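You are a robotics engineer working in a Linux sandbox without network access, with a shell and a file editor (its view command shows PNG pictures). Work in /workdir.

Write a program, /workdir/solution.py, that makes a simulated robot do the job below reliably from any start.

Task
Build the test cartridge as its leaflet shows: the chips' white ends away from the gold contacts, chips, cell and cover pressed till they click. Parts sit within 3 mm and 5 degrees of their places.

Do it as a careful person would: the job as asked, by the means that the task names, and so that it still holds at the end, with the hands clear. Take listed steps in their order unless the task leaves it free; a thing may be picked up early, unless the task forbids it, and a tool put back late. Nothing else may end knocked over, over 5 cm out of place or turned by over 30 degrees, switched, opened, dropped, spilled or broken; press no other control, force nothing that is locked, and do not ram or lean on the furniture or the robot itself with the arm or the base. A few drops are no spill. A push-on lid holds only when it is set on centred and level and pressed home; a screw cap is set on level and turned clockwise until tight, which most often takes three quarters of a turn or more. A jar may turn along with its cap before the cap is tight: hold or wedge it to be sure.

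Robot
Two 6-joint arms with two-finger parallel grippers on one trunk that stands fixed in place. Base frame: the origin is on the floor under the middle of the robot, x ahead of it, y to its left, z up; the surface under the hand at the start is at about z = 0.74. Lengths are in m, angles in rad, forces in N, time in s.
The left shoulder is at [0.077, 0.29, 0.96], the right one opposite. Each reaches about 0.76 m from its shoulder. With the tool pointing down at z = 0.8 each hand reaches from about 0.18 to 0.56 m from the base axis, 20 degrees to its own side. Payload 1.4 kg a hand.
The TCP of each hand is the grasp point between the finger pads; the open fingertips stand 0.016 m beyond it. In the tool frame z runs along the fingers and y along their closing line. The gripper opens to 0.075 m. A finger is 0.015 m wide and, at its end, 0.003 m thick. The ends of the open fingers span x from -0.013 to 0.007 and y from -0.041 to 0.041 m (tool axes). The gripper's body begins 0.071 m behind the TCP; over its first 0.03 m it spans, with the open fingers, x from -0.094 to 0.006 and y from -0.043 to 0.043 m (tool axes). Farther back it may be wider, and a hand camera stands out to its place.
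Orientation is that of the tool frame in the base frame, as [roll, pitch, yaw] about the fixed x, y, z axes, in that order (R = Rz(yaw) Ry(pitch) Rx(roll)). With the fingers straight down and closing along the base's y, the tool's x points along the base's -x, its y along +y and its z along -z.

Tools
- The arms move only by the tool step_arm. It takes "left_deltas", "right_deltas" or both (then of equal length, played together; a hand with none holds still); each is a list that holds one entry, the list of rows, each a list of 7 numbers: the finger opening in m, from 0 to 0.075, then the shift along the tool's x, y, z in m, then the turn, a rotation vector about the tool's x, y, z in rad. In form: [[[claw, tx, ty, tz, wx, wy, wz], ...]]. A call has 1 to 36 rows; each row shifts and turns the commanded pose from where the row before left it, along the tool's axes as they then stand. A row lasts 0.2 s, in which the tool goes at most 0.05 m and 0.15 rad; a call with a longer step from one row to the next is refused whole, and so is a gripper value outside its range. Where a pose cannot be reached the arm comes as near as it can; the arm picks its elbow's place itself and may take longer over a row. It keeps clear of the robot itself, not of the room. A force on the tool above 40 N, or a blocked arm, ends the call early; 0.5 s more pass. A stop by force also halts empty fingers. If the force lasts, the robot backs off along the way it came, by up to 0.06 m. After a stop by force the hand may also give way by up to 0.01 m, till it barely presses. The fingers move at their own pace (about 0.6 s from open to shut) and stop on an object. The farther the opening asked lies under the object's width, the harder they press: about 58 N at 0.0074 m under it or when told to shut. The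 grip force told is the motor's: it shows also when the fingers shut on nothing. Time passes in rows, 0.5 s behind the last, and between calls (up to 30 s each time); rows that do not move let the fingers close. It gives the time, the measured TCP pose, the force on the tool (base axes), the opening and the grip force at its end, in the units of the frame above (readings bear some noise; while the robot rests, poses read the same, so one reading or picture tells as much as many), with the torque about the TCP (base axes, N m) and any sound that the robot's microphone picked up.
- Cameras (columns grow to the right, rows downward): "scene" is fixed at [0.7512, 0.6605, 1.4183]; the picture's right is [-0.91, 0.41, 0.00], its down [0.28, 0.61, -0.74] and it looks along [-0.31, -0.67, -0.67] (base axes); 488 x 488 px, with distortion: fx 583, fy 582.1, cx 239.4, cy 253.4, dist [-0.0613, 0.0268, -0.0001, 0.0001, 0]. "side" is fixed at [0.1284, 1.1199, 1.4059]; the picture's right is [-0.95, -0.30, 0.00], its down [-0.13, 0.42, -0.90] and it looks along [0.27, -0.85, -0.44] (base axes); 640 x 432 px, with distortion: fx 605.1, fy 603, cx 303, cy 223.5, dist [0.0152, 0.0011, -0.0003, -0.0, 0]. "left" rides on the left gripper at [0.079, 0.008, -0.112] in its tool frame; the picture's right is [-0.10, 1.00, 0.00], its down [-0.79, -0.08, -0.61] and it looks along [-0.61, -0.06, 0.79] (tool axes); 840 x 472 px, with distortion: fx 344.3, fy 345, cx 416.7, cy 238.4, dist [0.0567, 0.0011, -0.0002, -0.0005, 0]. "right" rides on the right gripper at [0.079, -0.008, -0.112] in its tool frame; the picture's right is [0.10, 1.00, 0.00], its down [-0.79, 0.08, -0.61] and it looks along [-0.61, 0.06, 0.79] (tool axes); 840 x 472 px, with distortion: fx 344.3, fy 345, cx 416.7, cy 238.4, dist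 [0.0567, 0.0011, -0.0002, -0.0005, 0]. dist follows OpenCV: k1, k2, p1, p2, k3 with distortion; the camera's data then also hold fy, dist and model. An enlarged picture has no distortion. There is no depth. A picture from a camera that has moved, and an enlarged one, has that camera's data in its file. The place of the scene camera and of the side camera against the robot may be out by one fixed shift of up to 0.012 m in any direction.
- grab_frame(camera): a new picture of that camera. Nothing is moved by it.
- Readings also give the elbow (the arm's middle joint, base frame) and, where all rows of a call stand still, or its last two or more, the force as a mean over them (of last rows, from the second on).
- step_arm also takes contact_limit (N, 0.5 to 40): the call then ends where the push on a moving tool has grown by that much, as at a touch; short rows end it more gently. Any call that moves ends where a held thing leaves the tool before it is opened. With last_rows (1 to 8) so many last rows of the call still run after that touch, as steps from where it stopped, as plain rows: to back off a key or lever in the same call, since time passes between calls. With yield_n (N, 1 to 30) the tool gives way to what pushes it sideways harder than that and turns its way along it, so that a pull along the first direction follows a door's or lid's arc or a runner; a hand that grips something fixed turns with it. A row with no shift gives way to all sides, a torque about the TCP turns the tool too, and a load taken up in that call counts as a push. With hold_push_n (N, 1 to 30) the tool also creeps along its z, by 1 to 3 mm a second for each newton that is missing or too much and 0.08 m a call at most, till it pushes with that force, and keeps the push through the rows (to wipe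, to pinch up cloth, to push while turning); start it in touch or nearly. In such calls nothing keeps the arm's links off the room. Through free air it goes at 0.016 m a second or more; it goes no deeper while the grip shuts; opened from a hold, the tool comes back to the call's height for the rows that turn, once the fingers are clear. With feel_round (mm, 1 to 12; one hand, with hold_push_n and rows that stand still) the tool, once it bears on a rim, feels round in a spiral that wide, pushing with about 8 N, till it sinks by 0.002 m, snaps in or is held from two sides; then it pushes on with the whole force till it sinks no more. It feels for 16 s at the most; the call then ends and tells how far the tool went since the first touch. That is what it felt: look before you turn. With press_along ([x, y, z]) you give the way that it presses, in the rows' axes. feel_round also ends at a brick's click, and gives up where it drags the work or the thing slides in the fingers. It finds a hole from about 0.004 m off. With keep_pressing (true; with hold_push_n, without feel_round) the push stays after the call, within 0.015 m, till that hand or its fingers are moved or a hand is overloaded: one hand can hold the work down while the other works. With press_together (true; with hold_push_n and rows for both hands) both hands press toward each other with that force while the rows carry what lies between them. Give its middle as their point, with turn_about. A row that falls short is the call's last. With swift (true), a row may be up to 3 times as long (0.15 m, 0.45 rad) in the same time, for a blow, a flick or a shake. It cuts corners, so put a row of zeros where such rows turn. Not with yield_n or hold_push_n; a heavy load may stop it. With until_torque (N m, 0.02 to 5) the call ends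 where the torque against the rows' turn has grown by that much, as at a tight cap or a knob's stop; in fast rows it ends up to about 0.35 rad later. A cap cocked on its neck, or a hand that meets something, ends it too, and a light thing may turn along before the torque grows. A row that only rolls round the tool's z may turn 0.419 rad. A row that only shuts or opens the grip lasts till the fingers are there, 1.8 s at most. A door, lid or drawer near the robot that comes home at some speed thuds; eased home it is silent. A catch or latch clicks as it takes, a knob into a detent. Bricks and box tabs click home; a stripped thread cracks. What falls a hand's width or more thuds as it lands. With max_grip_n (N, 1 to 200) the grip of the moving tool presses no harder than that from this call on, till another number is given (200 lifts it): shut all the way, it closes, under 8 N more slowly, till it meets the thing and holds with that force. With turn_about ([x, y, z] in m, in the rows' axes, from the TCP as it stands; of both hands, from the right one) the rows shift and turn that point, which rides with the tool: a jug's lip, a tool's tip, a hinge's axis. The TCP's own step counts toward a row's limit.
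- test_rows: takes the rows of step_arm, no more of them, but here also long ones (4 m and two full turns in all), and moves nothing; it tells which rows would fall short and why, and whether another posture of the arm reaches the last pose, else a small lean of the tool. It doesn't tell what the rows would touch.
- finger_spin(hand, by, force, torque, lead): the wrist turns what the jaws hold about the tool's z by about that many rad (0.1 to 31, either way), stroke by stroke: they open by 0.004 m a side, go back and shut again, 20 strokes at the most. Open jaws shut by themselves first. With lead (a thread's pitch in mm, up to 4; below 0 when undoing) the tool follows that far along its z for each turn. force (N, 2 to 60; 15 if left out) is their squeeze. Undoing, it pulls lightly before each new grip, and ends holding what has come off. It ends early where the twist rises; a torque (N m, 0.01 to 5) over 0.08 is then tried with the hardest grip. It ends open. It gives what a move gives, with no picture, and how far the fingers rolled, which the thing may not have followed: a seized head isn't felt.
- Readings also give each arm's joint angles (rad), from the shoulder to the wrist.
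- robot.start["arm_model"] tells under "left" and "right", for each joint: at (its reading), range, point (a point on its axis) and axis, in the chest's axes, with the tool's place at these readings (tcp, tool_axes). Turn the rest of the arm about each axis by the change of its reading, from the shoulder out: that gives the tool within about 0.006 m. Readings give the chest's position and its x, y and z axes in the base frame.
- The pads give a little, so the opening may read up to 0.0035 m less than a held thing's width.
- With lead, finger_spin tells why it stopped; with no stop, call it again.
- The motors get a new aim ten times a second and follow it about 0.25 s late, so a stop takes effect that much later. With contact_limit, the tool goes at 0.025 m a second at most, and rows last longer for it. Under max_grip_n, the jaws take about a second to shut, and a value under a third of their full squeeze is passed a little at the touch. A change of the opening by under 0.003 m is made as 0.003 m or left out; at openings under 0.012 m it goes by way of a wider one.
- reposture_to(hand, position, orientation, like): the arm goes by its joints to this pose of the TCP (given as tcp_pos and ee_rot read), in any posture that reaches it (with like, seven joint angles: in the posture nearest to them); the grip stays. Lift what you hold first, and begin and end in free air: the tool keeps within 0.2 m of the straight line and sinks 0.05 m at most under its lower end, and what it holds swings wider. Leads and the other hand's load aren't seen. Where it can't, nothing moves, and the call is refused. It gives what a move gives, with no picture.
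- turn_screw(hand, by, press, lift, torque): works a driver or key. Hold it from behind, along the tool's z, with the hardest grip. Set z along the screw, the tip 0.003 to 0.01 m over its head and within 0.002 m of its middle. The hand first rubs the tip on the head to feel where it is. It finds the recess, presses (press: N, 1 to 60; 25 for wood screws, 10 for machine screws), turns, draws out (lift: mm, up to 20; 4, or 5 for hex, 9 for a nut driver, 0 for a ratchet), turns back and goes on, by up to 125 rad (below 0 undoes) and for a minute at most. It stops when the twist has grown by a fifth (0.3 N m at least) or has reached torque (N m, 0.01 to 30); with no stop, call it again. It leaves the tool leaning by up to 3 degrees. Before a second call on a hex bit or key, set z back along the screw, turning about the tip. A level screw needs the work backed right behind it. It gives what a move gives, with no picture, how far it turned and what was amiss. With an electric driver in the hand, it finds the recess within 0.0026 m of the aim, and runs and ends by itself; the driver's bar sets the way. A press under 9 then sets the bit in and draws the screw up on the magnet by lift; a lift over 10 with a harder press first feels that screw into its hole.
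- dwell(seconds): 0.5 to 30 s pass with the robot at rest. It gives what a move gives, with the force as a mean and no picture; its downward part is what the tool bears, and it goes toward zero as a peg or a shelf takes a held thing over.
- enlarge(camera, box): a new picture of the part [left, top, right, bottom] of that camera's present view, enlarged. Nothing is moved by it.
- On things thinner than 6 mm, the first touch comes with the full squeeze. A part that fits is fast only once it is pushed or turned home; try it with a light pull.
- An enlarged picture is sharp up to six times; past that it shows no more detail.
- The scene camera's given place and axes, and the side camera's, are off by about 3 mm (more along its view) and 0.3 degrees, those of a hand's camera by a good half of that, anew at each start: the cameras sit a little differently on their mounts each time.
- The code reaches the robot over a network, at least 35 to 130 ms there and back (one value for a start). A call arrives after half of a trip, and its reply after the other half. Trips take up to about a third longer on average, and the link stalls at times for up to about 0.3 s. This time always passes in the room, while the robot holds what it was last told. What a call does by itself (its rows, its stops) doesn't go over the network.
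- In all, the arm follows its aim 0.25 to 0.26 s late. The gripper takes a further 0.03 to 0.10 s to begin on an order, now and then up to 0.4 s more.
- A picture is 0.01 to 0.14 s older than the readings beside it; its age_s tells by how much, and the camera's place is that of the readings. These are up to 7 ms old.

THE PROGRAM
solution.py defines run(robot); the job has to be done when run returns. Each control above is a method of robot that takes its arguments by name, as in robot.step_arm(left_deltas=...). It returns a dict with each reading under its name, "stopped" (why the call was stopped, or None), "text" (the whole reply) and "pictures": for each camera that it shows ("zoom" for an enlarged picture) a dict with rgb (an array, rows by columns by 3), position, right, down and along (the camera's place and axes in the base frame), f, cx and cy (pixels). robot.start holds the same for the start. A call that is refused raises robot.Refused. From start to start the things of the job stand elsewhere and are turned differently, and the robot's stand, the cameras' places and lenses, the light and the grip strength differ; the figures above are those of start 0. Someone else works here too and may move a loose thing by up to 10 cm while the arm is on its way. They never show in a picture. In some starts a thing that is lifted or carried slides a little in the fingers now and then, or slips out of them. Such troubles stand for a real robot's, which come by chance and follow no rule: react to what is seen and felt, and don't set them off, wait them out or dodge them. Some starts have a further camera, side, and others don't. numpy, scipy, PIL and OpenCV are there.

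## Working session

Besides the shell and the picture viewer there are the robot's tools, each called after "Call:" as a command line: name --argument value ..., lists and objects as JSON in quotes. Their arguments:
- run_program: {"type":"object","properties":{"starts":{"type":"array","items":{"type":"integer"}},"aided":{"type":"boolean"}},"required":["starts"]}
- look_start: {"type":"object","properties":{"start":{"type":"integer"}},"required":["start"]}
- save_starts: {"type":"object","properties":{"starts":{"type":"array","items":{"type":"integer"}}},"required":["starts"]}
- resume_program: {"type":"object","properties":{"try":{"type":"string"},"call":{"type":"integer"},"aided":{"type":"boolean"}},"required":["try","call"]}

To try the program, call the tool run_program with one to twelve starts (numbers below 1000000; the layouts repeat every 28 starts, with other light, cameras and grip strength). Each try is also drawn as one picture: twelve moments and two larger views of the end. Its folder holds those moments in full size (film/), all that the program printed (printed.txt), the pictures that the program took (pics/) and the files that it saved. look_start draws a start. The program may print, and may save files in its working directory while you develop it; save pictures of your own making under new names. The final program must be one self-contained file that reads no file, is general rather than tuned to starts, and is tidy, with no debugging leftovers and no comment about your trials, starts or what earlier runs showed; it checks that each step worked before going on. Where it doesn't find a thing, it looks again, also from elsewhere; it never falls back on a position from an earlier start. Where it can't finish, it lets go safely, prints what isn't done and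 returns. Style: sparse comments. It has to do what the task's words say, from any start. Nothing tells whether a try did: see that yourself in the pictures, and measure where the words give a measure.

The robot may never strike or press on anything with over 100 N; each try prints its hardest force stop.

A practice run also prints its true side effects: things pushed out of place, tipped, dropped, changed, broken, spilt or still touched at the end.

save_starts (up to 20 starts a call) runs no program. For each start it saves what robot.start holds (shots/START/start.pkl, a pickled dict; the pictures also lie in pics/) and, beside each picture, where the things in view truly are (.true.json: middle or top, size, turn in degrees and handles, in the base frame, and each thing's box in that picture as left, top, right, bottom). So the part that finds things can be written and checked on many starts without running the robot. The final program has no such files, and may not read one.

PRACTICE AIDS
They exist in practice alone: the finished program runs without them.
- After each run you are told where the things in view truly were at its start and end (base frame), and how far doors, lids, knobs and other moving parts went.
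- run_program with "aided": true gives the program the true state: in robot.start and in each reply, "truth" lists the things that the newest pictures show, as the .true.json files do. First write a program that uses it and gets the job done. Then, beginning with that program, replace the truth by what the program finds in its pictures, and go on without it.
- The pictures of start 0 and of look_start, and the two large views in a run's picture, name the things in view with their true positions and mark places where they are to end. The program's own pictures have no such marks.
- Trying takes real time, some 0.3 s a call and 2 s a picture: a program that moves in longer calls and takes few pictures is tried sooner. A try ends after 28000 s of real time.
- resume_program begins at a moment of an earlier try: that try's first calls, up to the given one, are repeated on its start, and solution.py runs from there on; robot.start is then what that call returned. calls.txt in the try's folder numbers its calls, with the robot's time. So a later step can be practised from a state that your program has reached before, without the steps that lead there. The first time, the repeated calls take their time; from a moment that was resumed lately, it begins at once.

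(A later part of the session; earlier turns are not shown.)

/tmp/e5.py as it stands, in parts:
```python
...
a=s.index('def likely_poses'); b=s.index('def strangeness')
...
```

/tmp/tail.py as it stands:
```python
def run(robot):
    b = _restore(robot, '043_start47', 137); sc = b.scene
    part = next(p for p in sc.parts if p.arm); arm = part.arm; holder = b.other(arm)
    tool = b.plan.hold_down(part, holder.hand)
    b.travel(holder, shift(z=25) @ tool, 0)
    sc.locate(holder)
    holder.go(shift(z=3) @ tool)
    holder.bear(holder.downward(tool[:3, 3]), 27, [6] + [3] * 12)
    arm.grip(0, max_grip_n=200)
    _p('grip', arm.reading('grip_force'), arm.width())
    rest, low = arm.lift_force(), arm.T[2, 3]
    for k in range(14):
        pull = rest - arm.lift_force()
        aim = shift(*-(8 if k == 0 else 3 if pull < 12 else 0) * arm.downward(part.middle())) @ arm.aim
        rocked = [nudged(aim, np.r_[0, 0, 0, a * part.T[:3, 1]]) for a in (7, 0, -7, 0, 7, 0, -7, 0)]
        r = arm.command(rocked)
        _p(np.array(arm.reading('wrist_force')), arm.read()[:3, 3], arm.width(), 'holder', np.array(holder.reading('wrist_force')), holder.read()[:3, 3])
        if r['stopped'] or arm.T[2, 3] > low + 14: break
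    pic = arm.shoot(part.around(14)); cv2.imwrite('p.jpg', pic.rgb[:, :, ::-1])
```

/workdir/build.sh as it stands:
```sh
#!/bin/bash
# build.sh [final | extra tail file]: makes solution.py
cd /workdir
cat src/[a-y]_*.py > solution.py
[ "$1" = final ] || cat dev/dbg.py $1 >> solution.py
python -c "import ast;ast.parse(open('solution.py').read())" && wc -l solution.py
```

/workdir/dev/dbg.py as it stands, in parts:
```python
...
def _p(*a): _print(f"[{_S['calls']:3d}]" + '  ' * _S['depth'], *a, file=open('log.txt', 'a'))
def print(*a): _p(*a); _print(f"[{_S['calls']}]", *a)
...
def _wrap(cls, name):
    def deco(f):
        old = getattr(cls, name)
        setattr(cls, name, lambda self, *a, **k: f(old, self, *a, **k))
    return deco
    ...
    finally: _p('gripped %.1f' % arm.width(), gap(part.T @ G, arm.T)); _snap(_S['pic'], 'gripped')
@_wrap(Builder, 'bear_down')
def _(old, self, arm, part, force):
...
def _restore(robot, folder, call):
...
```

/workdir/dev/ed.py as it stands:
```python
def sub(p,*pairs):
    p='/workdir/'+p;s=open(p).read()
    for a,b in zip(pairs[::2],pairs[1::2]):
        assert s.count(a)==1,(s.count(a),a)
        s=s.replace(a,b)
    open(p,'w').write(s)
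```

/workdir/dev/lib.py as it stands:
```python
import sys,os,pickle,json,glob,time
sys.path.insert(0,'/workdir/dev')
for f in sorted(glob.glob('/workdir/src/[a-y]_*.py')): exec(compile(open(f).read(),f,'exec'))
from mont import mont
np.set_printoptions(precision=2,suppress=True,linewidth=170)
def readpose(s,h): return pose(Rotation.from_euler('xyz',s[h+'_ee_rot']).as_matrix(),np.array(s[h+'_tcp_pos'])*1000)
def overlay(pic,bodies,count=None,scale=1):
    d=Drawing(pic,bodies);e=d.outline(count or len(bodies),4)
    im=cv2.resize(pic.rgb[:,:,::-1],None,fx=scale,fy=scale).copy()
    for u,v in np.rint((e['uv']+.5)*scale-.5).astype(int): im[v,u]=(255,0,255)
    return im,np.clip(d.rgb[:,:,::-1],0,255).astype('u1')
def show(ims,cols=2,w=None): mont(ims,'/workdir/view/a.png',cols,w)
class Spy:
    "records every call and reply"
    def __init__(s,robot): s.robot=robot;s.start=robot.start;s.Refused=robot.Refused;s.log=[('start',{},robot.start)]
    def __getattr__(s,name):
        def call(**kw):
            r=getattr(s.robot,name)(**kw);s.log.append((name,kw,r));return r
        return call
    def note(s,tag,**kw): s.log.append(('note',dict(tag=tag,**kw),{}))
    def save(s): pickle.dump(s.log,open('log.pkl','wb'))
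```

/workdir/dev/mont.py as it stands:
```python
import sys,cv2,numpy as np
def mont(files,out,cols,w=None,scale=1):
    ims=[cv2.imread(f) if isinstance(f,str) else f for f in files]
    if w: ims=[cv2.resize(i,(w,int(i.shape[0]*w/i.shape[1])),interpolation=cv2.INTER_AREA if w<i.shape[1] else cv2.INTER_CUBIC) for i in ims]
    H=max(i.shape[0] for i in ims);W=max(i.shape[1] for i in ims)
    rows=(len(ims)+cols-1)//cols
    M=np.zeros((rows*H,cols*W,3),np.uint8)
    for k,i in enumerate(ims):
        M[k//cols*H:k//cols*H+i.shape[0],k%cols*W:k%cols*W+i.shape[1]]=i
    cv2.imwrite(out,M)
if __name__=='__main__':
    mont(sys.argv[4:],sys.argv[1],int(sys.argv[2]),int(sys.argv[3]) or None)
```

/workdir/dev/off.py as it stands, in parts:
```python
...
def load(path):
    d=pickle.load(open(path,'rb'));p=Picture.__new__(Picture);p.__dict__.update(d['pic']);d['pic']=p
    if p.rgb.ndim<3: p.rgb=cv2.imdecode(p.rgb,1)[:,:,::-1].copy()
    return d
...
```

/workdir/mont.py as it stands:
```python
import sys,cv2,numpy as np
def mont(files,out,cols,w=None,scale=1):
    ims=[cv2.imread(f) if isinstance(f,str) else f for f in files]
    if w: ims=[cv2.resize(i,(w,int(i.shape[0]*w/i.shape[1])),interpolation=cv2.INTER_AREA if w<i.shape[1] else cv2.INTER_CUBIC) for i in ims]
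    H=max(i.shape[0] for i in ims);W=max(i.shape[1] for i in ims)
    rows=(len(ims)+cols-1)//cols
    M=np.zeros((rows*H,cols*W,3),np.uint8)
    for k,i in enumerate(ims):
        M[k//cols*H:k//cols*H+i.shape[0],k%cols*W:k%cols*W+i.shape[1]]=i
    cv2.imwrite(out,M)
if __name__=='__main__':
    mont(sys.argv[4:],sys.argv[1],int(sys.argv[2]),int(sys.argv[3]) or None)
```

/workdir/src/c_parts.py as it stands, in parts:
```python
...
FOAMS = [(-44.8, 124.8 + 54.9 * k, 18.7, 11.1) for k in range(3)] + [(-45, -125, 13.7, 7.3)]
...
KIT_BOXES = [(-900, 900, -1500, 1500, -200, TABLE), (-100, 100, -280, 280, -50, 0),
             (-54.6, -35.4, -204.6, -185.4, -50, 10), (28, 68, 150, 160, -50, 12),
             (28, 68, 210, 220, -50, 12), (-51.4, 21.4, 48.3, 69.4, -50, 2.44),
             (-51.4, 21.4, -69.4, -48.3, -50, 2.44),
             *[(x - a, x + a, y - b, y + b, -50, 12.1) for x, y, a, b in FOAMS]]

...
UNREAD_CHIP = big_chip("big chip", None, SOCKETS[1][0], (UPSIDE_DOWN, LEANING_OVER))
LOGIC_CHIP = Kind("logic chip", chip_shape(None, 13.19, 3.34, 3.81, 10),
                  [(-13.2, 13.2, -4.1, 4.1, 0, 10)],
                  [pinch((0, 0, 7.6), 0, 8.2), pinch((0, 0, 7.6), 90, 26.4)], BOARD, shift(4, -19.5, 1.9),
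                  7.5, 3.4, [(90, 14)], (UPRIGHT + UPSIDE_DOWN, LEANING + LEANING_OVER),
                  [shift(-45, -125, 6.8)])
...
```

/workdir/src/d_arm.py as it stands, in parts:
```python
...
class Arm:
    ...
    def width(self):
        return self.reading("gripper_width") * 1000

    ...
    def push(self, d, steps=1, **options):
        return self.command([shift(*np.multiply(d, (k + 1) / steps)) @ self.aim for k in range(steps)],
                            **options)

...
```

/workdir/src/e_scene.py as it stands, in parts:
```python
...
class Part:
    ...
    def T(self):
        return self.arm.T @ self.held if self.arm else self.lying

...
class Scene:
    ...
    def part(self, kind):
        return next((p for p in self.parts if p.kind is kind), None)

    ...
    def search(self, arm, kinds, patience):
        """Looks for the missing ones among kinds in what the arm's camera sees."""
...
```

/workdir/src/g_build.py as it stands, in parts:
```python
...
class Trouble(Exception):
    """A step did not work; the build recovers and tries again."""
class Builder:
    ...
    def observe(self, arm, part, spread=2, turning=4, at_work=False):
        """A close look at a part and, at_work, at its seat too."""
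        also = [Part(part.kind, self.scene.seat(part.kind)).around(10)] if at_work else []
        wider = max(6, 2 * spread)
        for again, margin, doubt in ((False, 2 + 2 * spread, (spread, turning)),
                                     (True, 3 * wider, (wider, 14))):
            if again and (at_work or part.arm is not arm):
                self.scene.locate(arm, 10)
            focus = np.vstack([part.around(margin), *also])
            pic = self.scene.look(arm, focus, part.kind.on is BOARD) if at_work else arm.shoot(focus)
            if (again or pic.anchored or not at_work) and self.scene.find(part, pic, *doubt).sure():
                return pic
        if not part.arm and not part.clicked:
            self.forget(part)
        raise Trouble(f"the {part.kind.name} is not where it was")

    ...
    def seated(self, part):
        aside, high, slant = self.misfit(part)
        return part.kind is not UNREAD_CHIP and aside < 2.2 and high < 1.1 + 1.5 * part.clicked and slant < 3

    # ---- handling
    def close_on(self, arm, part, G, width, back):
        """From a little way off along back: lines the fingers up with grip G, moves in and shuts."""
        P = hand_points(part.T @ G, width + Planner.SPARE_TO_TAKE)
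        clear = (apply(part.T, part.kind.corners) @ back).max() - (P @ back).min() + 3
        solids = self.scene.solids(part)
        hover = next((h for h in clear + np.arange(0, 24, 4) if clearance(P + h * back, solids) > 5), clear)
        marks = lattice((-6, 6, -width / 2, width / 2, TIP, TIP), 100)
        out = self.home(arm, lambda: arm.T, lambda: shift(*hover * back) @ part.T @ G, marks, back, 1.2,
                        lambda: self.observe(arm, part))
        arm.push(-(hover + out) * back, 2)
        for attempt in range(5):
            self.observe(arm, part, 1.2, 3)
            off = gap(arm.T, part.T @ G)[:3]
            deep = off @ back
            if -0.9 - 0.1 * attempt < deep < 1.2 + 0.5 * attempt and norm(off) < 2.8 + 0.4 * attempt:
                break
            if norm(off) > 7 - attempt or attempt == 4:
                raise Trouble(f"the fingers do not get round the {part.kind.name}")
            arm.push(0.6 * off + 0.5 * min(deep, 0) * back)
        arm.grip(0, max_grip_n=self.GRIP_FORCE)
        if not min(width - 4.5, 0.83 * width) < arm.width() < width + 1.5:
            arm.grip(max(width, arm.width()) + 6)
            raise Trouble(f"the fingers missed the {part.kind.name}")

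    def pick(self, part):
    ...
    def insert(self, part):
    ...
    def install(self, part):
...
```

```bash
cd /workdir && for d in runs/0[345]*_start*; do [ -f $d/log.txt ] && awk -v d=$(basename $d) '/PICK|INSERT|PRESS|LAY_DOWN|HAND_OVER|INSPECT/{last=$0; g=0} /gripped/{g=1} /Trouble/{sub(/^\[ *[0-9]+\] */,"",last); split(last,a," "); t=$0; sub(/.*Trouble: /,"",t); print d, a[1], (g?"after-grip":""), substr(t,1,60)}' $d/log.txt; done | sort -k2 | awk '{printf "%s; ", $0} END{print ""}' | sed 's/_start/:/g; s/ is not where it was/ moved/g; s/ the / /g' | fold -w 200; sed -n '/PICK board/,/FOUND board/p' runs/050_start93/log.txt | cut -c1-150 | head -30
```

```text
039:0 HAND_OVER  chip's label cannot be read; 047:59 HAND_OVER  chip's label cannot be read; 048:63 HAND_OVER  chip's label cannot be read; 043:42 HAND_OVER  there is no way to turn big chip over; 043
:42 HAND_OVER  there is no way to turn big chip over; 034:12 INSERT  stopped in row 6 (left hand): held thing left tool; ; 039:18 INSERT  stopped in row 6 (right hand): held thing left tool;; 043:42 I
NSERT  stopped in row 6 (right hand): held thing left tool;; 039:11 INSERT  board slipped out of fingers; 039:22 INSERT  board slipped out of fingers; 047:75 INSERT  board slipped out of fingers; 039:
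19 INSERT  hand does not come to its place; 039:22 INSERT  hand does not come to its place; 034:14 INSERT  place for board is not to be seen; 048:67 INSERT  place for logic chip is not to be seen; 034
:14 INSERT  place for program chip is not to be seen; 037:14 INSERT  place for program chip is not to be seen; 034:14 INSPECT  board moved; 037:14 INSPECT  board moved; 034:14 INSPECT  bottom shell mo
ved; 047:59 LAY_DOWN  stopped in row 1 (left hand): held thing left tool; ; 034:12 LAY_DOWN  stopped in row 1 (right hand): held thing left tool;; 048:68 LAY_DOWN  stopped in row 12 (right hand): held
 thing left tool; 039:11 LAY_DOWN  stopped in row 7 (right hand): held thing left tool;; 034:14 LAY_DOWN  memory chip slipped out of fingers; 034:14 LAY_DOWN  memory chip slipped out of fingers; 050:9
5 LAY_DOWN  picture chip slipped out of fingers; 033:17 PICK  big chip moved; 043:49 PICK  big chip moved; 048:65 PICK  big chip moved; 050:93 PICK  board moved; 034:14 PICK  bottom shell moved; 034:1
4 PICK  bottom shell moved; 048:67 PICK  coin cell moved; 034:12 PICK  cover moved; 034:13 PICK  cover moved; 043:51 PICK  cover moved; 047:54 PICK  cover moved; 047:61 PICK  cover moved; 049:77 PICK 
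 cover moved; 049:83 PICK  cover moved; 034:14 PICK  memory chip moved; 034:15 PICK  memory chip moved; 039:26 PICK  picture chip moved; 048:69 PICK  picture chip moved; 050:94 PICK  picture chip move
d; 034:14 PICK  program chip moved; 047:55 PICK  program chip moved; 034:14 PICK  there is no way to take big chip; 037:14 PICK  there is no way to take big chip; 037:14 PICK  there is no way to take 
big chip; 037:14 PICK  there is no way to take big chip; 037:14 PICK  there is no way to take big chip; 037:14 PICK  there is no way to take big chip; 037:14 PICK  there is no way to take big chip; 03
7:14 PICK  there is no way to take big chip; 037:14 PICK  there is no way to take big chip; 037:14 PICK  there is no way to take big chip; 037:14 PICK  there is no way to take big chip; 034:14 PICK  t
here is no way to take bottom shell; 034:14 PICK  there is no way to take bottom shell; 034:14 PICK  there is no way to take bottom shell; 034:14 PICK  there is no way to take bottom shell; 038:14 PIC
K after-grip big chip could not be gripped where it lay; 043:42 PICK after-grip big chip could not be gripped where it lay; 047:70 PICK after-grip big chip could not be gripped where it lay; 050:98 PI
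CK after-grip big chip could not be gripped where it lay; 049:87 PICK after-grip memory chip moved; 043:47 PICK after-grip picture chip sticks in foam; 043:47 PICK after-grip picture chip sticks in fo
am; 043:47 PICK after-grip picture chip sticks in foam; 043:47 PICK after-grip picture chip sticks in foam; 
[ 25] PICK board [567.2 101.7 763. ] yaw -0 tilt 0 t=43 real=132
[ 29]   close left w 40.0 [570.7 102.9 784.8] yaw 98 tilt 155
[ 33]   home 2 [ 1.3 -0.3  3.4] [ 0.3 -0.3  1.   0.1 -0.  -0. ] look 0.86
[ 36]   gripped 37.6 [-0.5 -0.6 -0.8 -0.3  0.2 -0.1]
[ 38] LAY_DOWN board [565.   98.5 776.5] yaw 7 tilt 0 t=67 real=165
[ 47] PICK board [338.3  91.3 741.2] yaw -15 tilt 0 t=76 real=186
[ 50]   look right wide [-1.5 -6.5 -2.6 -0.7  0.9  0.3] 0.96 482
[ 53]   find board False [13.7  6.2 -2.3 -0.   0.2  0.3] 0.13 202
[ 55]   find board False [19.  15.1 15.6  0.8 -0.1  1.5] 0.18 155
[ 55] Trouble: the board is not where it was
[ 55] RECOVER t=90 real=210
[ 58] kit [518.5 -83.  751. ] yaw -0 tilt 0 -0.1
[ 59] search left [290.9  90.4 903.8] yaw 0 tilt 175
[ 61] find board False [-0.1 -0.9 -1.3  0.2 -1.   0.2] 0.12 239
[ 62] find board False [ 1.   0.7 -0.8 -0.3 -0.4 -0.7] 0.07 203
[ 63] search left [ 316.4  138.  1005. ] yaw 0 tilt 160
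[ 65] find board False [-0.6 -1.5  0.2 -0.5  0.1  1.5] 0.01 19
[ 66] find board False [-0.5 -0.   0.1  0.5  0.2 -0.6] 0.08 134
[ 67] FOUND board [367.2 154.8 740.4] yaw -15 tilt 0
[ 67] PICK board [367.2 154.8 740.4] yaw -15 tilt 0 t=107 real=242
[ 71]   close right w 38.0 [369.8 149.7 760.8] yaw 75 tilt 155
[ 73]   home 1  [ 0.3  0.2  1.6 -0.2  0.1 -0.3] look 0.94
[ 78]   gripped 37.0 [ 0.2  0.6 -0.1  0.1 -0.1 -0. ]
[ 80] INSERT board [366.3 152.9 754.3] yaw -15 tilt 0 t=129 real=269
[ 82]   look right wide [-0.   3.6  4.3  0.7  0.4 -0.4] 0.85 245
[ 89]   home 2 [0.1 1.2 3.7] [-0.4 -0.2  0.1 -0.2 -0.1 -0. ] look 0.80
[ 91]   misfit [0.6 0.3 0.1] [-0.  -0.6  0.3 -0.1 -0.1 -0. ]
[ 94] misfit [0.4 0.2 0.1] [ 0.2 -0.3  0.2 -0.1 -0.1 -0. ]
[ 94] PICK memory chip [427.2   2.7 751.1] yaw -150 tilt 0 t=146 real=307
[ 96]   look right wide [ 5.  -3.7 -0.8 -0.1  0.3 -0.7] 0.81 897
```

```bash
cd /workdir && ls runs/048_start67 | grep -E "^o1[789]"; sed -n 174,182p runs/048_start67/calls.txt; python - <<'E'
import sys; sys.path.insert(0,'/workdir/dev')
from off import *
out=sys.stdout.write
for f in sorted(glob.glob('/workdir/runs/048_start67/d17[3-9]*.pkl')):
    d=load(f); out(f"{f[-14:]} {d['T'][:3,3]} {d['result'][0][:3,3]} {d['result'][1]:.2f} arm {d['state']['arms']['left'][0][:3,3]} kit {d['state']['kit'][:3,3]}\n")
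for f in sorted(glob.glob('/workdir/runs/048_start67/s1[6-9]*.pkl')):
    s=pickle.load(open(f,'rb')); r=s['readings']; out(f"{f[-9:]} {r['left_tcp_pos']} F {r['left_wrist_force']} w {r['left_gripper_width']}\n")
ims=[load(f)['pic'].rgb[:,:,::-1] for f in sorted(glob.glob('/workdir/runs/048_start67/d17[3-9]*.pkl'))[-2:]]
ims+=[cv2.imread(f) for f in sorted(glob.glob('/workdir/runs/048_start67/o18[0-9]*.jpg'))[:2]]
os.path.exists('/workdir/view/a.png') and os.remove('/workdir/view/a.png')
show(ims,2,700)
E
```

```text
o173_1.jpg
o176_2.jpg
o180_3.jpg
o182_4.jpg
o184_5.jpg
o192_6.jpg
o196_7.jpg
o199_8.jpg
174 221.6 s step_arm
175 221.7 s enlarge
176 223.1 s step_arm
177 224.1 s step_arm
178 224.2 s enlarge
179 226.8 s step_arm
180 226.8 s grab_frame
181 228.6 s dwell
182 228.7 s grab_frame
/d173_find.pkl [480.67 -53.59 757.34] [480.36 -54.05 757.38] 0.90 arm [480.4  -49.99 787.06] kit [526.19  72.53 751.  ]
/d175_find.pkl [480.36 -54.05 757.38] [480.27 -54.04 757.02] 0.85 arm [480.53 -50.13 778.66] kit [526.19  72.53 751.  ]
/d178_find.pkl [474.85 -49.15 764.33] [475.05 -49.11 765.55] 0.70 arm [475.39 -44.95 784.78] kit [526.19  72.53 751.  ]
/s166.pkl [0.5137, 0.0783, 0.8052] F [0.0, 0.2, -0.4] w 0.0424
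/s178.pkl [0.4704, -0.0675, 0.7993] F [-6.1, 4.8, -8.0] w 0.0273
/s185.pkl [0.5073, 0.0359, 0.8093] F [2.8, -4.4, -7.8] w 0.0273
/s187.pkl [0.5078, 0.0372, 0.8273] F [0.3, -1.9, -9.1] w 0.0273
/s192.pkl [0.4447, 0.0191, 0.8088] F [-2.9, 2.7, -1.0] w 0.0367
```

View /workdir/view/a.png

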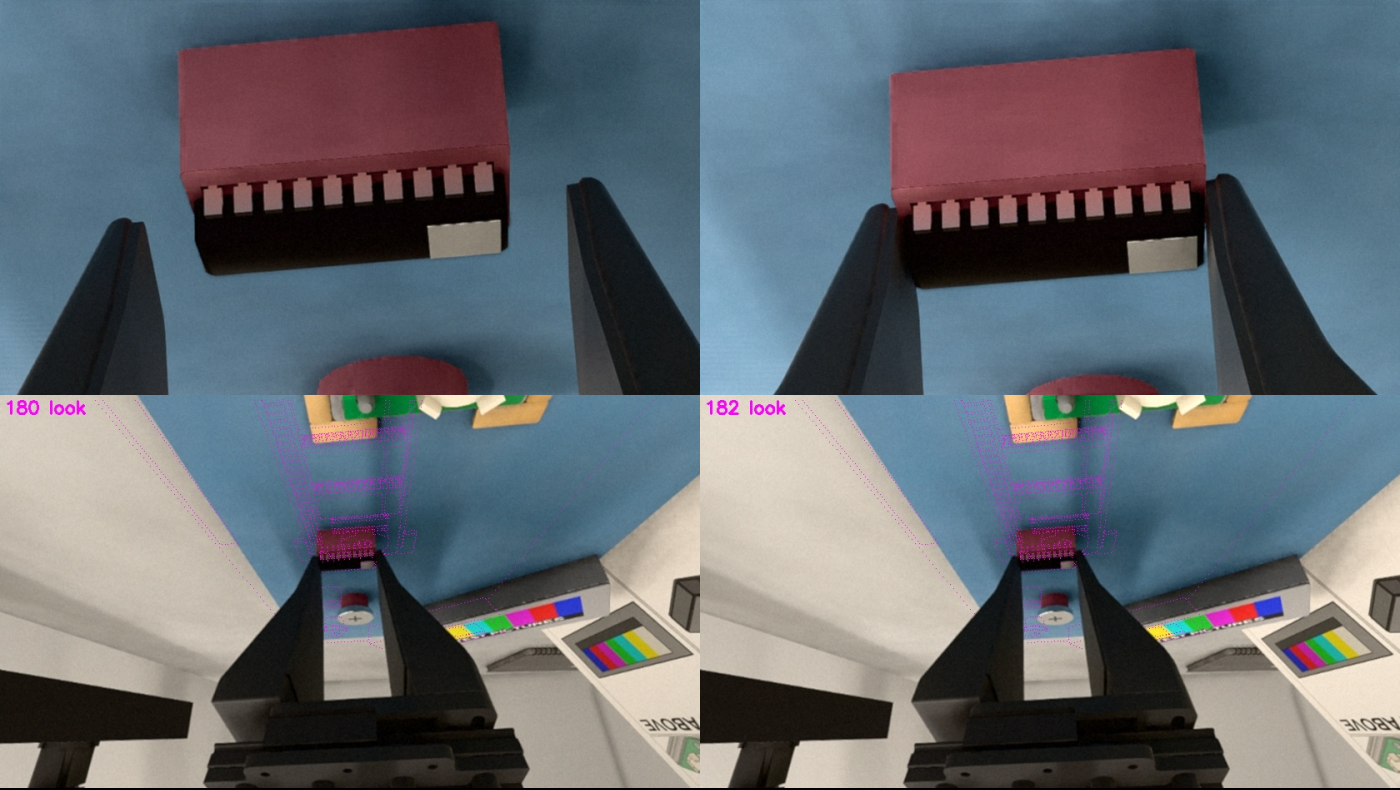

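```bash
cd /workdir && cat > dev/grips.py <<'E'
import re,glob,sys,collections,numpy as np
np.set_printoptions(precision=1,suppress=True,linewidth=200)
R=collections.defaultdict(list)
for f in sorted(sum((glob.glob(f'/workdir/runs/{p}_start*/log.txt') for p in sys.argv[1:]),[])):
    name=None
    for l in open(f):
        m=re.search(r'(PICK|HAND_OVER) ([a-z ]+) \[([^\]]*)\]',l)
        if m: name=('ho ' if m[1]!='PICK' else '')+('big' if 'chip' in m[2] and 'logic' not in m[2] else m[2].strip()); z=float(m[3].split()[2]); name+=' foam' if name=='big' and z>756 or name=='logic chip' and z>756 else ''
        m=re.search(r'close \w+ w ([\d.]+)',l)
        if m: w=float(m[1])
        m=re.search(r'gripped ([\d.]+) \[([^\]]*)\]',l)
        if m: R[name,w].append((float(m[1])-w,float(m[2].split()[2]),f.split('/')[3]))
for k in sorted(R):
    a=np.array([r[:2] for r in R[k]]); print(k,len(a),'dw',np.percentile(a[:,0],[0,5,50,95,100]),'dz',np.percentile(a[:,1],[0,5,50,95,100]),[(round(r[0],1),r[2]) for r in R[k] if r[0]>0.1])
E
python dev/grips.py 03[49] 04[3789] 050
```

```text
('big', 15.8) 186 dw [-2.7 -2.6 -1.1 -0.6 -0.6] dz [-2.5 -1.4 -0.3  0.3  0.7] []
('big', 36.5) 158 dw [-1.2 -1.1 -0.9 -0.6  9.7] dz [-2.2 -1.5 -0.5  0.3  8.6] [(9.7, '049_start87')]
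('big foam', 15.8) 9 dw [-2.6 -2.6 -1.  -0.5 -0.5] dz [-1.4 -1.3 -0.7  0.3  0.4] []
('big foam', 36.5) 8 dw [-1.1 -1.1 -0.9 -0.9 -0.9] dz [-1.7 -1.5 -0.1  0.5  0.6] []
('board', 38.0) 34 dw [-1.1 -1.  -0.6 -0.4 -0.4] dz [-1.8 -1.6 -0.4  0.5  0.9] []
('board', 40.0) 51 dw [-3.2 -2.9 -2.6 -2.2 -2.2] dz [-1.7 -1.6 -0.5  0.3  0.8] []
('board', 41.75) 11 dw [-4.5 -4.5 -4.4 -1.1 -1. ] dz [-1.4 -1.4 -0.6  0.2  0.5] []
('coin cell', 24.6) 86 dw [-2.  -1.6 -1.4 -1.1 -1.1] dz [-2.4 -1.6 -0.6  0.6  1. ] []
('cover', 58.0) 102 dw [-0.8 -0.6 -0.4 -0.2 -0.2] dz [-2.2 -1.6 -0.5  0.7  1.2] []
('cover', 58.8) 17 dw [-1.1 -1.1 -0.3  0.   0.1] dz [-1.6 -1.6 -0.5  0.2  0.8] [(0.1, '039_start27')]
('cover', 61.75) 6 dw [-4.1 -4.1 -3.9 -2.8 -2.5] dz [-1.8 -1.7 -1.1  0.6  0.7] []
('ho big', 15.8) 16 dw [-2.6 -2.6 -1.1 -1.  -0.8] dz [-2.  -1.4  0.1  1.2  1.7] []
('ho big', 36.5) 61 dw [-1.  -0.8 -0.7 -0.5 -0.5] dz [-1.7 -1.1 -0.1  1.   1.7] []
('logic chip', 26.4) 1 dw [-0.9 -0.9 -0.9 -0.9 -0.9] dz [-0.2 -0.2 -0.2 -0.2 -0.2] []
('logic chip foam', 8.2) 4 dw [-2.6 -2.6 -2.6 -2.5 -2.5] dz [-0.9 -0.9 -0.6 -0.4 -0.4] []
('logic chip foam', 26.4) 73 dw [-1.1 -1.1 -0.9  0.9  0.9] dz [-2.  -1.5 -0.4  0.2  0.8] [(0.8, '034_start10'), (0.8, '034_start13'), (0.9, '034_start16'), (0.9, '039_start0'), (0.9, '039_start25'), (0.9, '043_start40'), (0.8, '043_start41'), (0.9, '043_start42'), (0.9, '043_start45'), (0.7, '047_start56'), (0.7, '047_start57'), (0.8, '047_start60'), (0.7, '048_start66'), (0.9, '048_start67'), (0.8, '048_start68'), (0.8, '048_start73'), (0.8, '049_start78'), (0.8, '049_start81'), (0.9, '049_start84')]
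```

```bash
cd /workdir && cat > /tmp/e.py <<'E'
import sys; sys.path.insert(0,'/workdir/dev')
from ed import sub
sub('src/g_build.py',
'''        arm.grip(0, max_grip_n=self.GRIP_FORCE)
        if not min(width - 4.5, 0.83 * width) < arm.width() < width + 1.5:
            arm.grip(max(width, arm.width()) + 6)
            raise Trouble(f"the fingers missed the {part.kind.name}")
''','''        if not self.shut(arm, width, back):
            raise Trouble(f"the fingers missed the {part.kind.name}")

    def shut(self, arm, width, back):
        """Whether the fingers close to that width. Stopped just short, they hold the foam too."""
        for _ in range(5):
            arm.grip(0, max_grip_n=self.GRIP_FORCE)
            reached = arm.width()
            if min(width - 4.5, 0.83 * width) < reached < width + 0.35:
                return True
            arm.grip(max(width, reached) + 6)
            if not width < reached < width + 2:
                break
            arm.push(1.5 * back)
        return False
''',
'''        return part.kind is not UNREAD_CHIP and aside < 2.2 and high < 1.1 + 1.5 * part.clicked and slant < 3
''','''        level = -2 < high < 1.1 + 1.5 * part.clicked and slant < 3
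        return part.kind is not UNREAD_CHIP and aside < 2.2 and level
''')
sub('src/c_parts.py','*[(x - a, x + a, y - b, y + b, -50, 12.1) for x, y, a, b in FOAMS]]','*[(x - a, x + a, y - b, y + b, -50, 12.6) for x, y, a, b in FOAMS]]')
sub('dev/dbg.py','''@_wrap(Builder, 'bear_down')''','''@_wrap(Builder, 'shut')
def _(old, self, arm, width, back):
    log, grip = [], arm.grip
    def g(*a, **k):
        r = grip(*a, **k); log.append('%.1f@%.1f' % (arm.width(), arm.T[2, 3])); return r
    arm.grip = g
    try: return old(self, arm, width, back)
    finally:
        del arm.grip
        if len(log) > 1: _p('SHUT', *log)
@_wrap(Builder, 'bear_down')''')
E
python /tmp/e.py && ./build.sh && cat res.sh && grep -E "PICK logic|INSERT logic" runs/048_start67/log.txt runs/049_start84/log.txt runs/049_start81/log.txt runs/049_start78/log.txt | cut -c1-120
```

```text
2339 solution.py
#!/bin/bash
# res.sh folder call: builds a solution that goes on from a saved state
cd /workdir; (echo "FOLDER, CALL = '$1', $2"; cat dev/t_res.py) > /tmp/tail.py; ./build.sh /tmp/tail.py
runs/048_start67/log.txt:[166] PICK logic chip [482.6 -52.5 757.8] yaw -0 tilt 0 t=212 real=450
runs/048_start67/log.txt:[178] INSERT logic chip [475.1 -49.1 765.6] yaw -1 tilt 2 t=224 real=473
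runs/048_start67/log.txt:[201] PICK logic chip [454.9  38.8 752.5] yaw 87 tilt 1 t=250 real=527
runs/048_start67/log.txt:[213] INSERT logic chip [454.4  38.5 765.4] yaw 86 tilt 1 t=262 real=549
runs/049_start84/log.txt:[241] PICK logic chip [ 471.6 -100.2  758.1] yaw -0 tilt 0 t=329 real=610
runs/049_start84/log.txt:[252] INSERT logic chip [ 469.8 -100.8  772.6] yaw 0 tilt 2 t=346 real=634
runs/049_start81/log.txt:[213] PICK logic chip [ 482.1 -104.5  757.9] yaw -0 tilt 0 t=248 real=508
runs/049_start81/log.txt:[230] INSERT logic chip [ 480.2 -105.   770.6] yaw -0 tilt 1 t=273 real=539
runs/049_start78/log.txt:[229] PICK logic chip [474.1 -58.3 757.9] yaw -0 tilt 0 t=331 real=614
runs/049_start78/log.txt:[243] INSERT logic chip [472.4 -60.4 771.4] yaw -0 tilt 1 t=345 real=638
```

```bash
cd /workdir && cat dev/t_res.py; (echo "FOLDER, CALL = '048_start67', 166"; cat <<'E'
KIT_BOXES[-4:] = [b[:5] + (12.1,) for b in KIT_BOXES[-4:]]
def run(robot):
    b = _restore(robot, FOLDER, CALL)
    b.install(b.scene.part(LOGIC_CHIP))
E
) > /tmp/tail.py; ./build.sh /tmp/tail.py
```

```text
def run(robot):
    b = _restore(robot, FOLDER, CALL)
    b.prepare = lambda: None
    _B = Builder
    globals()['Builder'] = lambda robot: b
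    try: _run(robot)
    finally: globals()['Builder'] = _B; _p('real %.0f' % (_time.time() - _S['t0']))
2344 solution.py
```

Call:
resume_program --try "048_start67" --call 166

```text
start 67: the program ran to its end; ended at 240 s after 29 calls; force stops 0; side effects: none; picture: runs/051_start67/film.png
truly, at the start (base frame, m): cartridge board middle [0.573, 0.255, 0.767], turned -90.0 degrees; program chip middle [0.439, 0.107, 0.756], turned -124.0 degrees; picture chip middle [0.549, 0.384, 0.745], turned 159.0 degrees; memory chip middle [0.448, 0.314, 0.756], turned -27.0 degrees; logic chip middle [0.48, -0.055, 0.763], turned -90.0 degrees; coin cell middle [0.48, -0.125, 0.763], turned -90.0 degrees; cartridge cover middle [0.582, -0.145, 0.761], turned 32.0 degrees; cartridge bottom shell middle [0.51, 0.07, 0.757], turned -90.0 degrees; cartridge kit board middle [0.525, 0.07, 0.751], turned -90.0 degrees
truly, at the end (base frame, m): cartridge board middle [0.51, 0.07, 0.762], turned -90.0 degrees; program chip middle [0.514, 0.115, 0.766], turned -90.0 degrees; picture chip middle [0.514, 0.092, 0.765], turned -90.0 degrees; memory chip middle [0.514, 0.069, 0.765], turned -90.0 degrees; logic chip middle [0.514, 0.05, 0.766], turned -90.0 degrees; coin cell middle [0.48, -0.125, 0.763], turned -90.0 degrees; cartridge cover middle [0.582, -0.145, 0.761], turned 32.0 degrees; cartridge bottom shell middle [0.51, 0.07, 0.757], turned -90.0 degrees; cartridge kit board middle [0.525, 0.07, 0.751], turned -90.0 degrees; cartridge leaflet middle [0.765, 0.07, 0.873], turned -90.0 degrees
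```

```bash
cd /workdir && cut -c1-170 runs/051_start67/log.txt
```

```text
[166] PICK logic chip [482.6 -52.5 757.8] yaw -0 tilt 0 t=212 real=232
[169]   close left w 26.4 [481.6 -49.1 780.3] yaw -90 tilt 150
[173]   home 2 [1.2 1.1 2.4] [-0.7  0.5 -0.8  0.1  0.1 -0.1] look 0.98
[176]   gripped 25.5 [-0.3 -0.2  0.7  0.1 -0.1 -0.3]
[178] INSERT logic chip [480.3 -53.9 772.2] yaw 0 tilt 1 t=224 real=249
[185]   home 2 [0.4 0.5 3.4] [-0.3  0.3  0.   0.3 -0.1  0.1] look 0.73
[187]   misfit [0.2 4.8 0.5] [ 0.2  0.1  4.8  0.4 -0.3  0.2]
[189]   *** heard: snap
[192]   bear True [0. 1. 7.] [1. 0. 9.] grip 43 [515.6  56.6 786.6] yaw -90 tilt 151
[195] misfit [0.4 1.  0.9] [ 0.4 -0.1  1.   0.9 -0.2 -0. ]
```

```bash
cd /workdir && (echo "FOLDER, CALL = '048_start67', 166"; cat <<'E'
@_wrap(Builder, 'shut')
def _(old, self, arm, width, back):
    _p('before', arm.T[2, 3]); arm.push(-4 * back); _p('after', arm.T[2, 3])
    return old(self, arm, width, back)
def run(robot):
    b = _restore(robot, FOLDER, CALL)
    b.install(b.scene.part(LOGIC_CHIP))
E
) > /tmp/tail.py; ./build.sh /tmp/tail.py
```

```text
2347 solution.py
```

Call:
resume_program --try "048_start67" --call 166

```text
start 67: the program ran to its end; ended at 256 s after 44 calls; force stops 0; side effects: none; picture: runs/052_start67/film.png
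truly, at the start (base frame, m): cartridge board middle [0.573, 0.255, 0.767], turned -90.0 degrees; program chip middle [0.439, 0.107, 0.756], turned -124.0 degrees; picture chip middle [0.549, 0.384, 0.745], turned 159.0 degrees; memory chip middle [0.448, 0.314, 0.756], turned -27.0 degrees; logic chip middle [0.48, -0.055, 0.763], turned -90.0 degrees; coin cell middle [0.48, -0.125, 0.763], turned -90.0 degrees; cartridge cover middle [0.582, -0.145, 0.761], turned 32.0 degrees; cartridge bottom shell middle [0.51, 0.07, 0.757], turned -90.0 degrees; cartridge kit board middle [0.525, 0.07, 0.751], turned -90.0 degrees
truly, at the end (base frame, m): cartridge board middle [0.509, 0.07, 0.762], turned -90.0 degrees; program chip middle [0.514, 0.115, 0.766], turned -90.0 degrees; picture chip middle [0.514, 0.092, 0.765], turned -90.0 degrees; memory chip middle [0.514, 0.069, 0.765], turned -90.0 degrees; logic chip middle [0.514, 0.051, 0.765], turned -90.0 degrees; coin cell middle [0.48, -0.125, 0.763], turned -90.0 degrees; cartridge cover middle [0.582, -0.145, 0.761], turned 32.0 degrees; cartridge bottom shell middle [0.51, 0.07, 0.757], turned -90.0 degrees; cartridge kit board middle [0.525, 0.07, 0.751], turned -90.0 degrees; cartridge leaflet middle [0.765, 0.07, 0.873], turned -90.0 degrees
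```

```bash
cd /workdir && cut -c1-220 runs/052_start67/log.txt
```

```text
[166] PICK logic chip [482.6 -52.5 757.8] yaw -0 tilt 0 t=212 real=1
[169]   close left w 26.4 [481.4 -49.  780.8] yaw -90 tilt 150
[173]   home 2 [-0.1  1.1  2.2] [ 0.6 -0.4 -0.6  0.1 -0.1  0.2] look 0.97
[175]   before 782.0744713100505
[176]   after 777.6037948997088
[189]   SHUT 27.3@776.7 33.3@776.7 27.3@777.6 33.3@777.6 27.3@777.7 33.3@777.9 27.3@779.0 33.3@779.1 25.5@782.0
[189]   gripped 25.5 [ 0.3 -0.8  0.5  0.1 -0.4  0.5]
[191] INSERT logic chip [481.  -53.5 773.2] yaw 0 tilt 4 t=237 real=45
[200]   home 3 [1.3 0.8 3.6] [ 0.4 -0.5 -0.1] [ 0.1  0.2 -0.2 -0.1  0.2 -0.2] look 0.78
[202]   misfit [0.2 4.6 0.2] [-0.2  0.   4.6  0.1 -0.2  0.1]
[204]   *** heard: snap
[207]   bear True [ 1. -0.  6.] [ 1. -1.  8.] grip 43 [514.5  55.6 787.2] yaw -90 tilt 151
[210] misfit [0.4 0.4 0.4] [ 0.4 -0.   0.4  0.4  0.  -0.3]
```

```bash
cd /workdir && sed -i '/def shut(self/,/return False/s/range(5)/range(6)/' src/g_build.py && ./build.sh && grep -B12 -A12 "Trouble" runs/049_start87/log.txt | cut -c1-170; ls runs/049_start87 | grep -E "^[od]1[78]" | tr '\n' ' '; python - <<'E'
import re,glob,collections,numpy as np
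np.set_printoptions(precision=1,suppress=True,linewidth=200)
R=collections.defaultdict(list)
for f in sorted(sum((glob.glob(f'/workdir/runs/{p}_start*/log.txt') for p in ('04[3789]','050')),[])):
    z=None
    for l in open(f):
        m=re.search(r'(PICK|HAND_OVER|INSERT|LAY_DOWN|RECOVER) ?([a-z ]+)?(?:\[([^\]]*)\] yaw (\S+) tilt (\d+))?',l)
        if not m: continue
        if m[1]=='PICK': z=np.array(m[3].split(),float); t0=int(m[5]); name=m[2].strip() if 'chip' not in m[2] or 'logic' in m[2] else 'big'
        elif z is not None:
            if m[3]: R[name].append((np.array(m[3].split(),float)[2]-z[2],abs(int(m[5])-t0),f.split('/')[3]+l[:5]))
            z=None
for k,v in R.items():
    print(k,len(v),np.percentile([r[0] for r in v],[0,5,50,95,100]),[(round(r[0],1),r[1],r[2]) for r in v if r[0]<8.5 or r[1]>7])
E
```

```text
2339 solution.py
[159]   look again right wide [0. 0. 0. 0. 0. 0.] 0.73 6
[160]   read True big chip -> memory chip [  -0.5   -0.6    0.1   24.4 -170.5  -43. ]
[160]   close right w 36.5 [375.4 -13.1 848.1] yaw 91 tilt 107
[164]   home 2 [-1.  -0.7 -1.3] [-0.3 -0.4  0.1 -0.1 -0.2  0.1] look 0.73
[167]   gripped 36.0 [ 0.3  0.6 -0.1 -0.  -0.3  0.4]
[171] LAY_DOWN memory chip [374.8   6.9 852.4] yaw -60 tilt 104 t=243 real=447
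[180] PICK memory chip [377.5  23.  740.4] yaw 43 tilt 0 t=257 real=470
[184]   close left w 36.5 [375.4  24.8 763.2] yaw -47 tilt 160
[186]   find memory chip False [ 0.   0.  -0.   0.  -0.1 -0. ] 0.00 0
[188]   find memory chip False [ 0.8 -0.9  1.2  0.  -0.1  3. ] 0.00 0
[188]   home 0   look 0.84
[188]   gripped 46.2 [-0.   1.7  8.6  0.1  0.3 -0.2]
[188] Trouble: the memory chip is not where it was
[188] RECOVER t=270 real=488
[191] kit [521.2  59.4 751. ] yaw -0 tilt 0 -0.0
[192] search left [329.5  23.3 902.8] yaw -0 tilt 175
[194] find memory chip False [ 0.   0.  -0.   0.  -0.1 -0. ] 0.00 0
[195] FOUND memory chip [374.1  94.1 740.3] yaw 47 tilt 1
[195] identify memory chip [372.   91.9 740. ] True (0.9s)
[195] PICK memory chip [374.1  94.1 740.3] yaw 47 tilt 1 t=282 real=503
[198]   close left w 36.5 [372.7  95.6 762.5] yaw -43 tilt 160
[200]   home 1  [ 0.6  0.5  0.8  0.  -0.3  0.1] look 0.89
[203]   gripped 35.7 [ 0.2  0.1 -0.2 -0.  -0.3  0.1]
[205] INSERT memory chip [374.4  94.3 755.3] yaw 47 tilt 0 t=295 real=519
[212]   home 2 [0.6 2.1 2.8] [-0.1 -0.1 -0.7 -0.4  0.2 -0.1] look 0.79
d171_find.pkl d174_find.pkl d180_find.pkl d184_find.pkl d184_read.pkl d186_find.pkl d188_find.pkl o186_6.jpg o188_7.jpg o188_8.jpg o188_9.jpg board 72 [10.3 12.1 13.5 14.8 15.4] []
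big 274 [ 9.  11.4 13.8 15.9 32.8] [(np.float64(12.7), 12, '047_start75[191]')]
logic chip 61 [ 7.8 12.7 14.3 15.5 15.9] [(np.float64(7.8), 2, '048_start67[178]')]
coin cell 69 [12.5 12.9 14.5 16.5 17.9] [(np.float64(15.9), 8, '047_start70[303]'), (np.float64(15.2), 9, '049_start80[237]')]
cover 95 [-6.3  9.5 12.9 15.6 19.6] [(np.float64(5.5), 0, '047_start57[334]'), (np.float64(-6.3), 5, '049_start83[377]')]
```

```bash
cd /workdir && sed -n '/PICK cover/,$p' runs/049_start83/log.txt | cut -c1-150 | head -50; sed -n '/PICK cover/,$p' runs/047_start57/log.txt | cut -c1-150 | head -16
```

```text
[348] PICK cover [ 575.7 -178.1  754.5] yaw -174 tilt 0 t=410 real=762
[350]   look right wide [-1.9  5.9  4.8  0.3  0.2  0.1] 0.90 104
[352]   look again right wide [-12.   -6.7 -11.6  -1.3  -1.4   0.9] 0.80 82
[354]   look again right wide [12.2  6.4 12.3  1.4  1.3 -1. ] 0.94 92
[356]   look again right wide [-12.1  -6.6 -12.2  -1.4  -1.3   1. ] 0.79 81
[358]   find cover False [ 13.5  -8.1 -12.5   0.3  -7.5   0.9] 0.33 85
[359]   look again right wide [12.1  6.5 12.2  1.3  1.3 -1. ] 0.95 91
[361]   look again right wide [ -6.3  -3.3 -15.7  -5.8   1.7  -1.3] 0.78 95
[364]   find cover True [ -4.7 -13.  -21.7  -5.9   0.9  -1.5] 0.85 229
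[364]   close right w 58.8 [ 573.4 -230.5  760.1] yaw -85 tilt 172
[370]   home 3 [-1.1 -0.7  0.1] [ 1.1 -1.3  1.9] [ 1.2 -0.4 -0.5  0.3 -0.4  0. ] look 0.75
[375]   gripped 58.8 [ 0.  -2.7 -0.5  0.4 -0.7  0. ]
[377] LAY_DOWN cover [ 568.1 -184.8  748.2] yaw -175 tilt 5 t=442 real=807
[380]   look right wide [ 5.1 -0.4 -4.6  0.6 -0.2  0.3] 0.83 184
[382]   look again right wide [-0.1  1.2 -5.2  0.5 -1.4  0.1] 0.85 206
[384]   look again right wide [-0.2  0.3 -2.3  0.1 -0.9  0. ] 0.86 206
[391]   find cover True [-4.2 -2.3 -6.5 -0.1  1.9 -0.7] 0.81 208
[391] PICK cover [ 335.4 -156.9  733.5] yaw 30 tilt 1 t=461 real=834
[395]   find cover False [ 8.5 -6.2  5.4 -0.9  0.5  4.9] 0.16 52
[397]   find cover False [-18.5  10.2   7.6  -1.   -0.1   5.2] 0.15 40
[397] Trouble: the cover is not where it was
[397] RECOVER t=473 real=849
[400] kit [515.   20.3 751. ] yaw 0 tilt 0 0.2
[401] search right [ 288.  -158.3  902.2] yaw -0 tilt 175
[402] look right wide [2.6 2.2 6.3 1.3 0.3 0.1] 0.84 778
[405] find cover False [ 3.3  2.3 -2.8  0.2 -2.1  0.4] 0.13 89
[406] find cover False [ 2.7  1.1  2.6 -0.8  0.2 -0.5] 0.03 14
[407] FOUND cover [ 318.6 -111.6  740.6] yaw 35 tilt 0
[407] identify cover [ 325.2 -113.5  740. ] True (1.6s)
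[407] PICK cover [ 318.6 -111.6  740.6] yaw 35 tilt 0 t=486 real=867
[411]   close left w 58.0 [ 316.6 -109.1  765.9] yaw -55 tilt 155
[415]   home 2 [0.9 1.  1.4] [ 0.9  0.2  0.4  0.  -0.   0. ] look 0.92
[418]   gripped 57.5 [-0.  -0.7 -0.3 -0.1 -0.2 -0. ]
[420] INSERT cover [ 316.9 -111.7  755.1] yaw 35 tilt 0 t=509 real=894
[427]   home 2 [-0.1  1.5  1.4] [-0.3 -0.  -0.2 -0.1 -0.1  0.2] look 0.85
[429]   misfit [0.5 1.8 0.3] [ 0.2 -0.1  1.8 -0.1 -0.3  0.2]
[431]   *** heard: snap
[434]   bear True [-4.  1.  3.] [ 3. -1. 11.] grip 46 [500.7  20.1 780.2] yaw -90 tilt 155
[437] misfit [0.6 0.7 0.1] [ 0.2 -0.1  0.7  0.1 -0.1  0.3]
[437] RECOVER t=528 real=928
[439] The cartridge is built.
[439] real 932 {'step_arm': 579, 'enlarge': 171, 'grab_frame': 68} cpu 67
[324] PICK cover [ 576.5 -187.8  751.4] yaw -40 tilt 0 t=425 real=972
[327]   close right w 58.0 [ 573.3 -190.3  775.7] yaw 50 tilt 150
[329]   home 1  [-0.8  0.5  2.5  0.2  0.1 -0. ] look 0.87
[332]   gripped 57.5 [-1.2  0.7 -0.4  0.2  0.1  0. ]
[334]   find cover True [-0.7  1.3 -6.5 -0.1  0.1  0. ] 0.90 441
[334] INSERT cover [ 575.7 -187.5  756.9] yaw -40 tilt 0 t=436 real=993
[343]   home 3 [-2.5  0.7  0.4] [ 0.8 -0.3  0.2] [ 0.5 -0.2  0.7  0.1 -0.1  0. ] look 0.80
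[345]   misfit [0.8 1.7 0.1] [ 0.5 -0.6  1.7  0.  -0.1  0. ]
[350]   *** heard: snap
[351]   bear True [5. 2. 4.] [ 5.  1. 10.] [ 3.  1. 13.] [ 3. -1. 16.] [-1. -3. 16.] grip 40 [495.6  19.1 786.1] yaw 90 tilt 149
[354] misfit [0.3 0.6 0. ] [ 0.3 -0.   0.6  0.  -0.  -0. ]
[354] RECOVER t=460 real=1046
[356] The cartridge is built.
[356] real 1051 {'step_arm': 639, 'enlarge': 255, 'grab_frame': 68} cpu 65
```

```bash
cd /workdir && rm -f view/a.png; python mont.py view/a.png 2 700 runs/049_start83/o352_*.jpg runs/049_start83/o354_*.jpg runs/049_start83/o361_*.jpg runs/049_start83/o380_*.jpg; grep -h "look again" runs/04[3789]_*/log.txt runs/050_*/log.txt | sed -E 's/.*wide \[//; s/\]//' | awk '{n=sqrt($1*$1+$2*$2+$3*$3); if(n>6) printf "%.0f/%s/%s ", n,$7,$8}'; echo; grep -c "look again" runs/04[3789]_*/log.txt runs/050_*/log.txt | awk -F: '$2>3{printf "%s ", $0}' | sed 's/runs.//g; s/.log.txt//g'
```

```text
7/0.76/56 6/0.93/276 18/0.80/82 18/0.94/92 18/0.79/81 18/0.95/91 17/0.78/95 
047_start56:4 049_start83:7 
```

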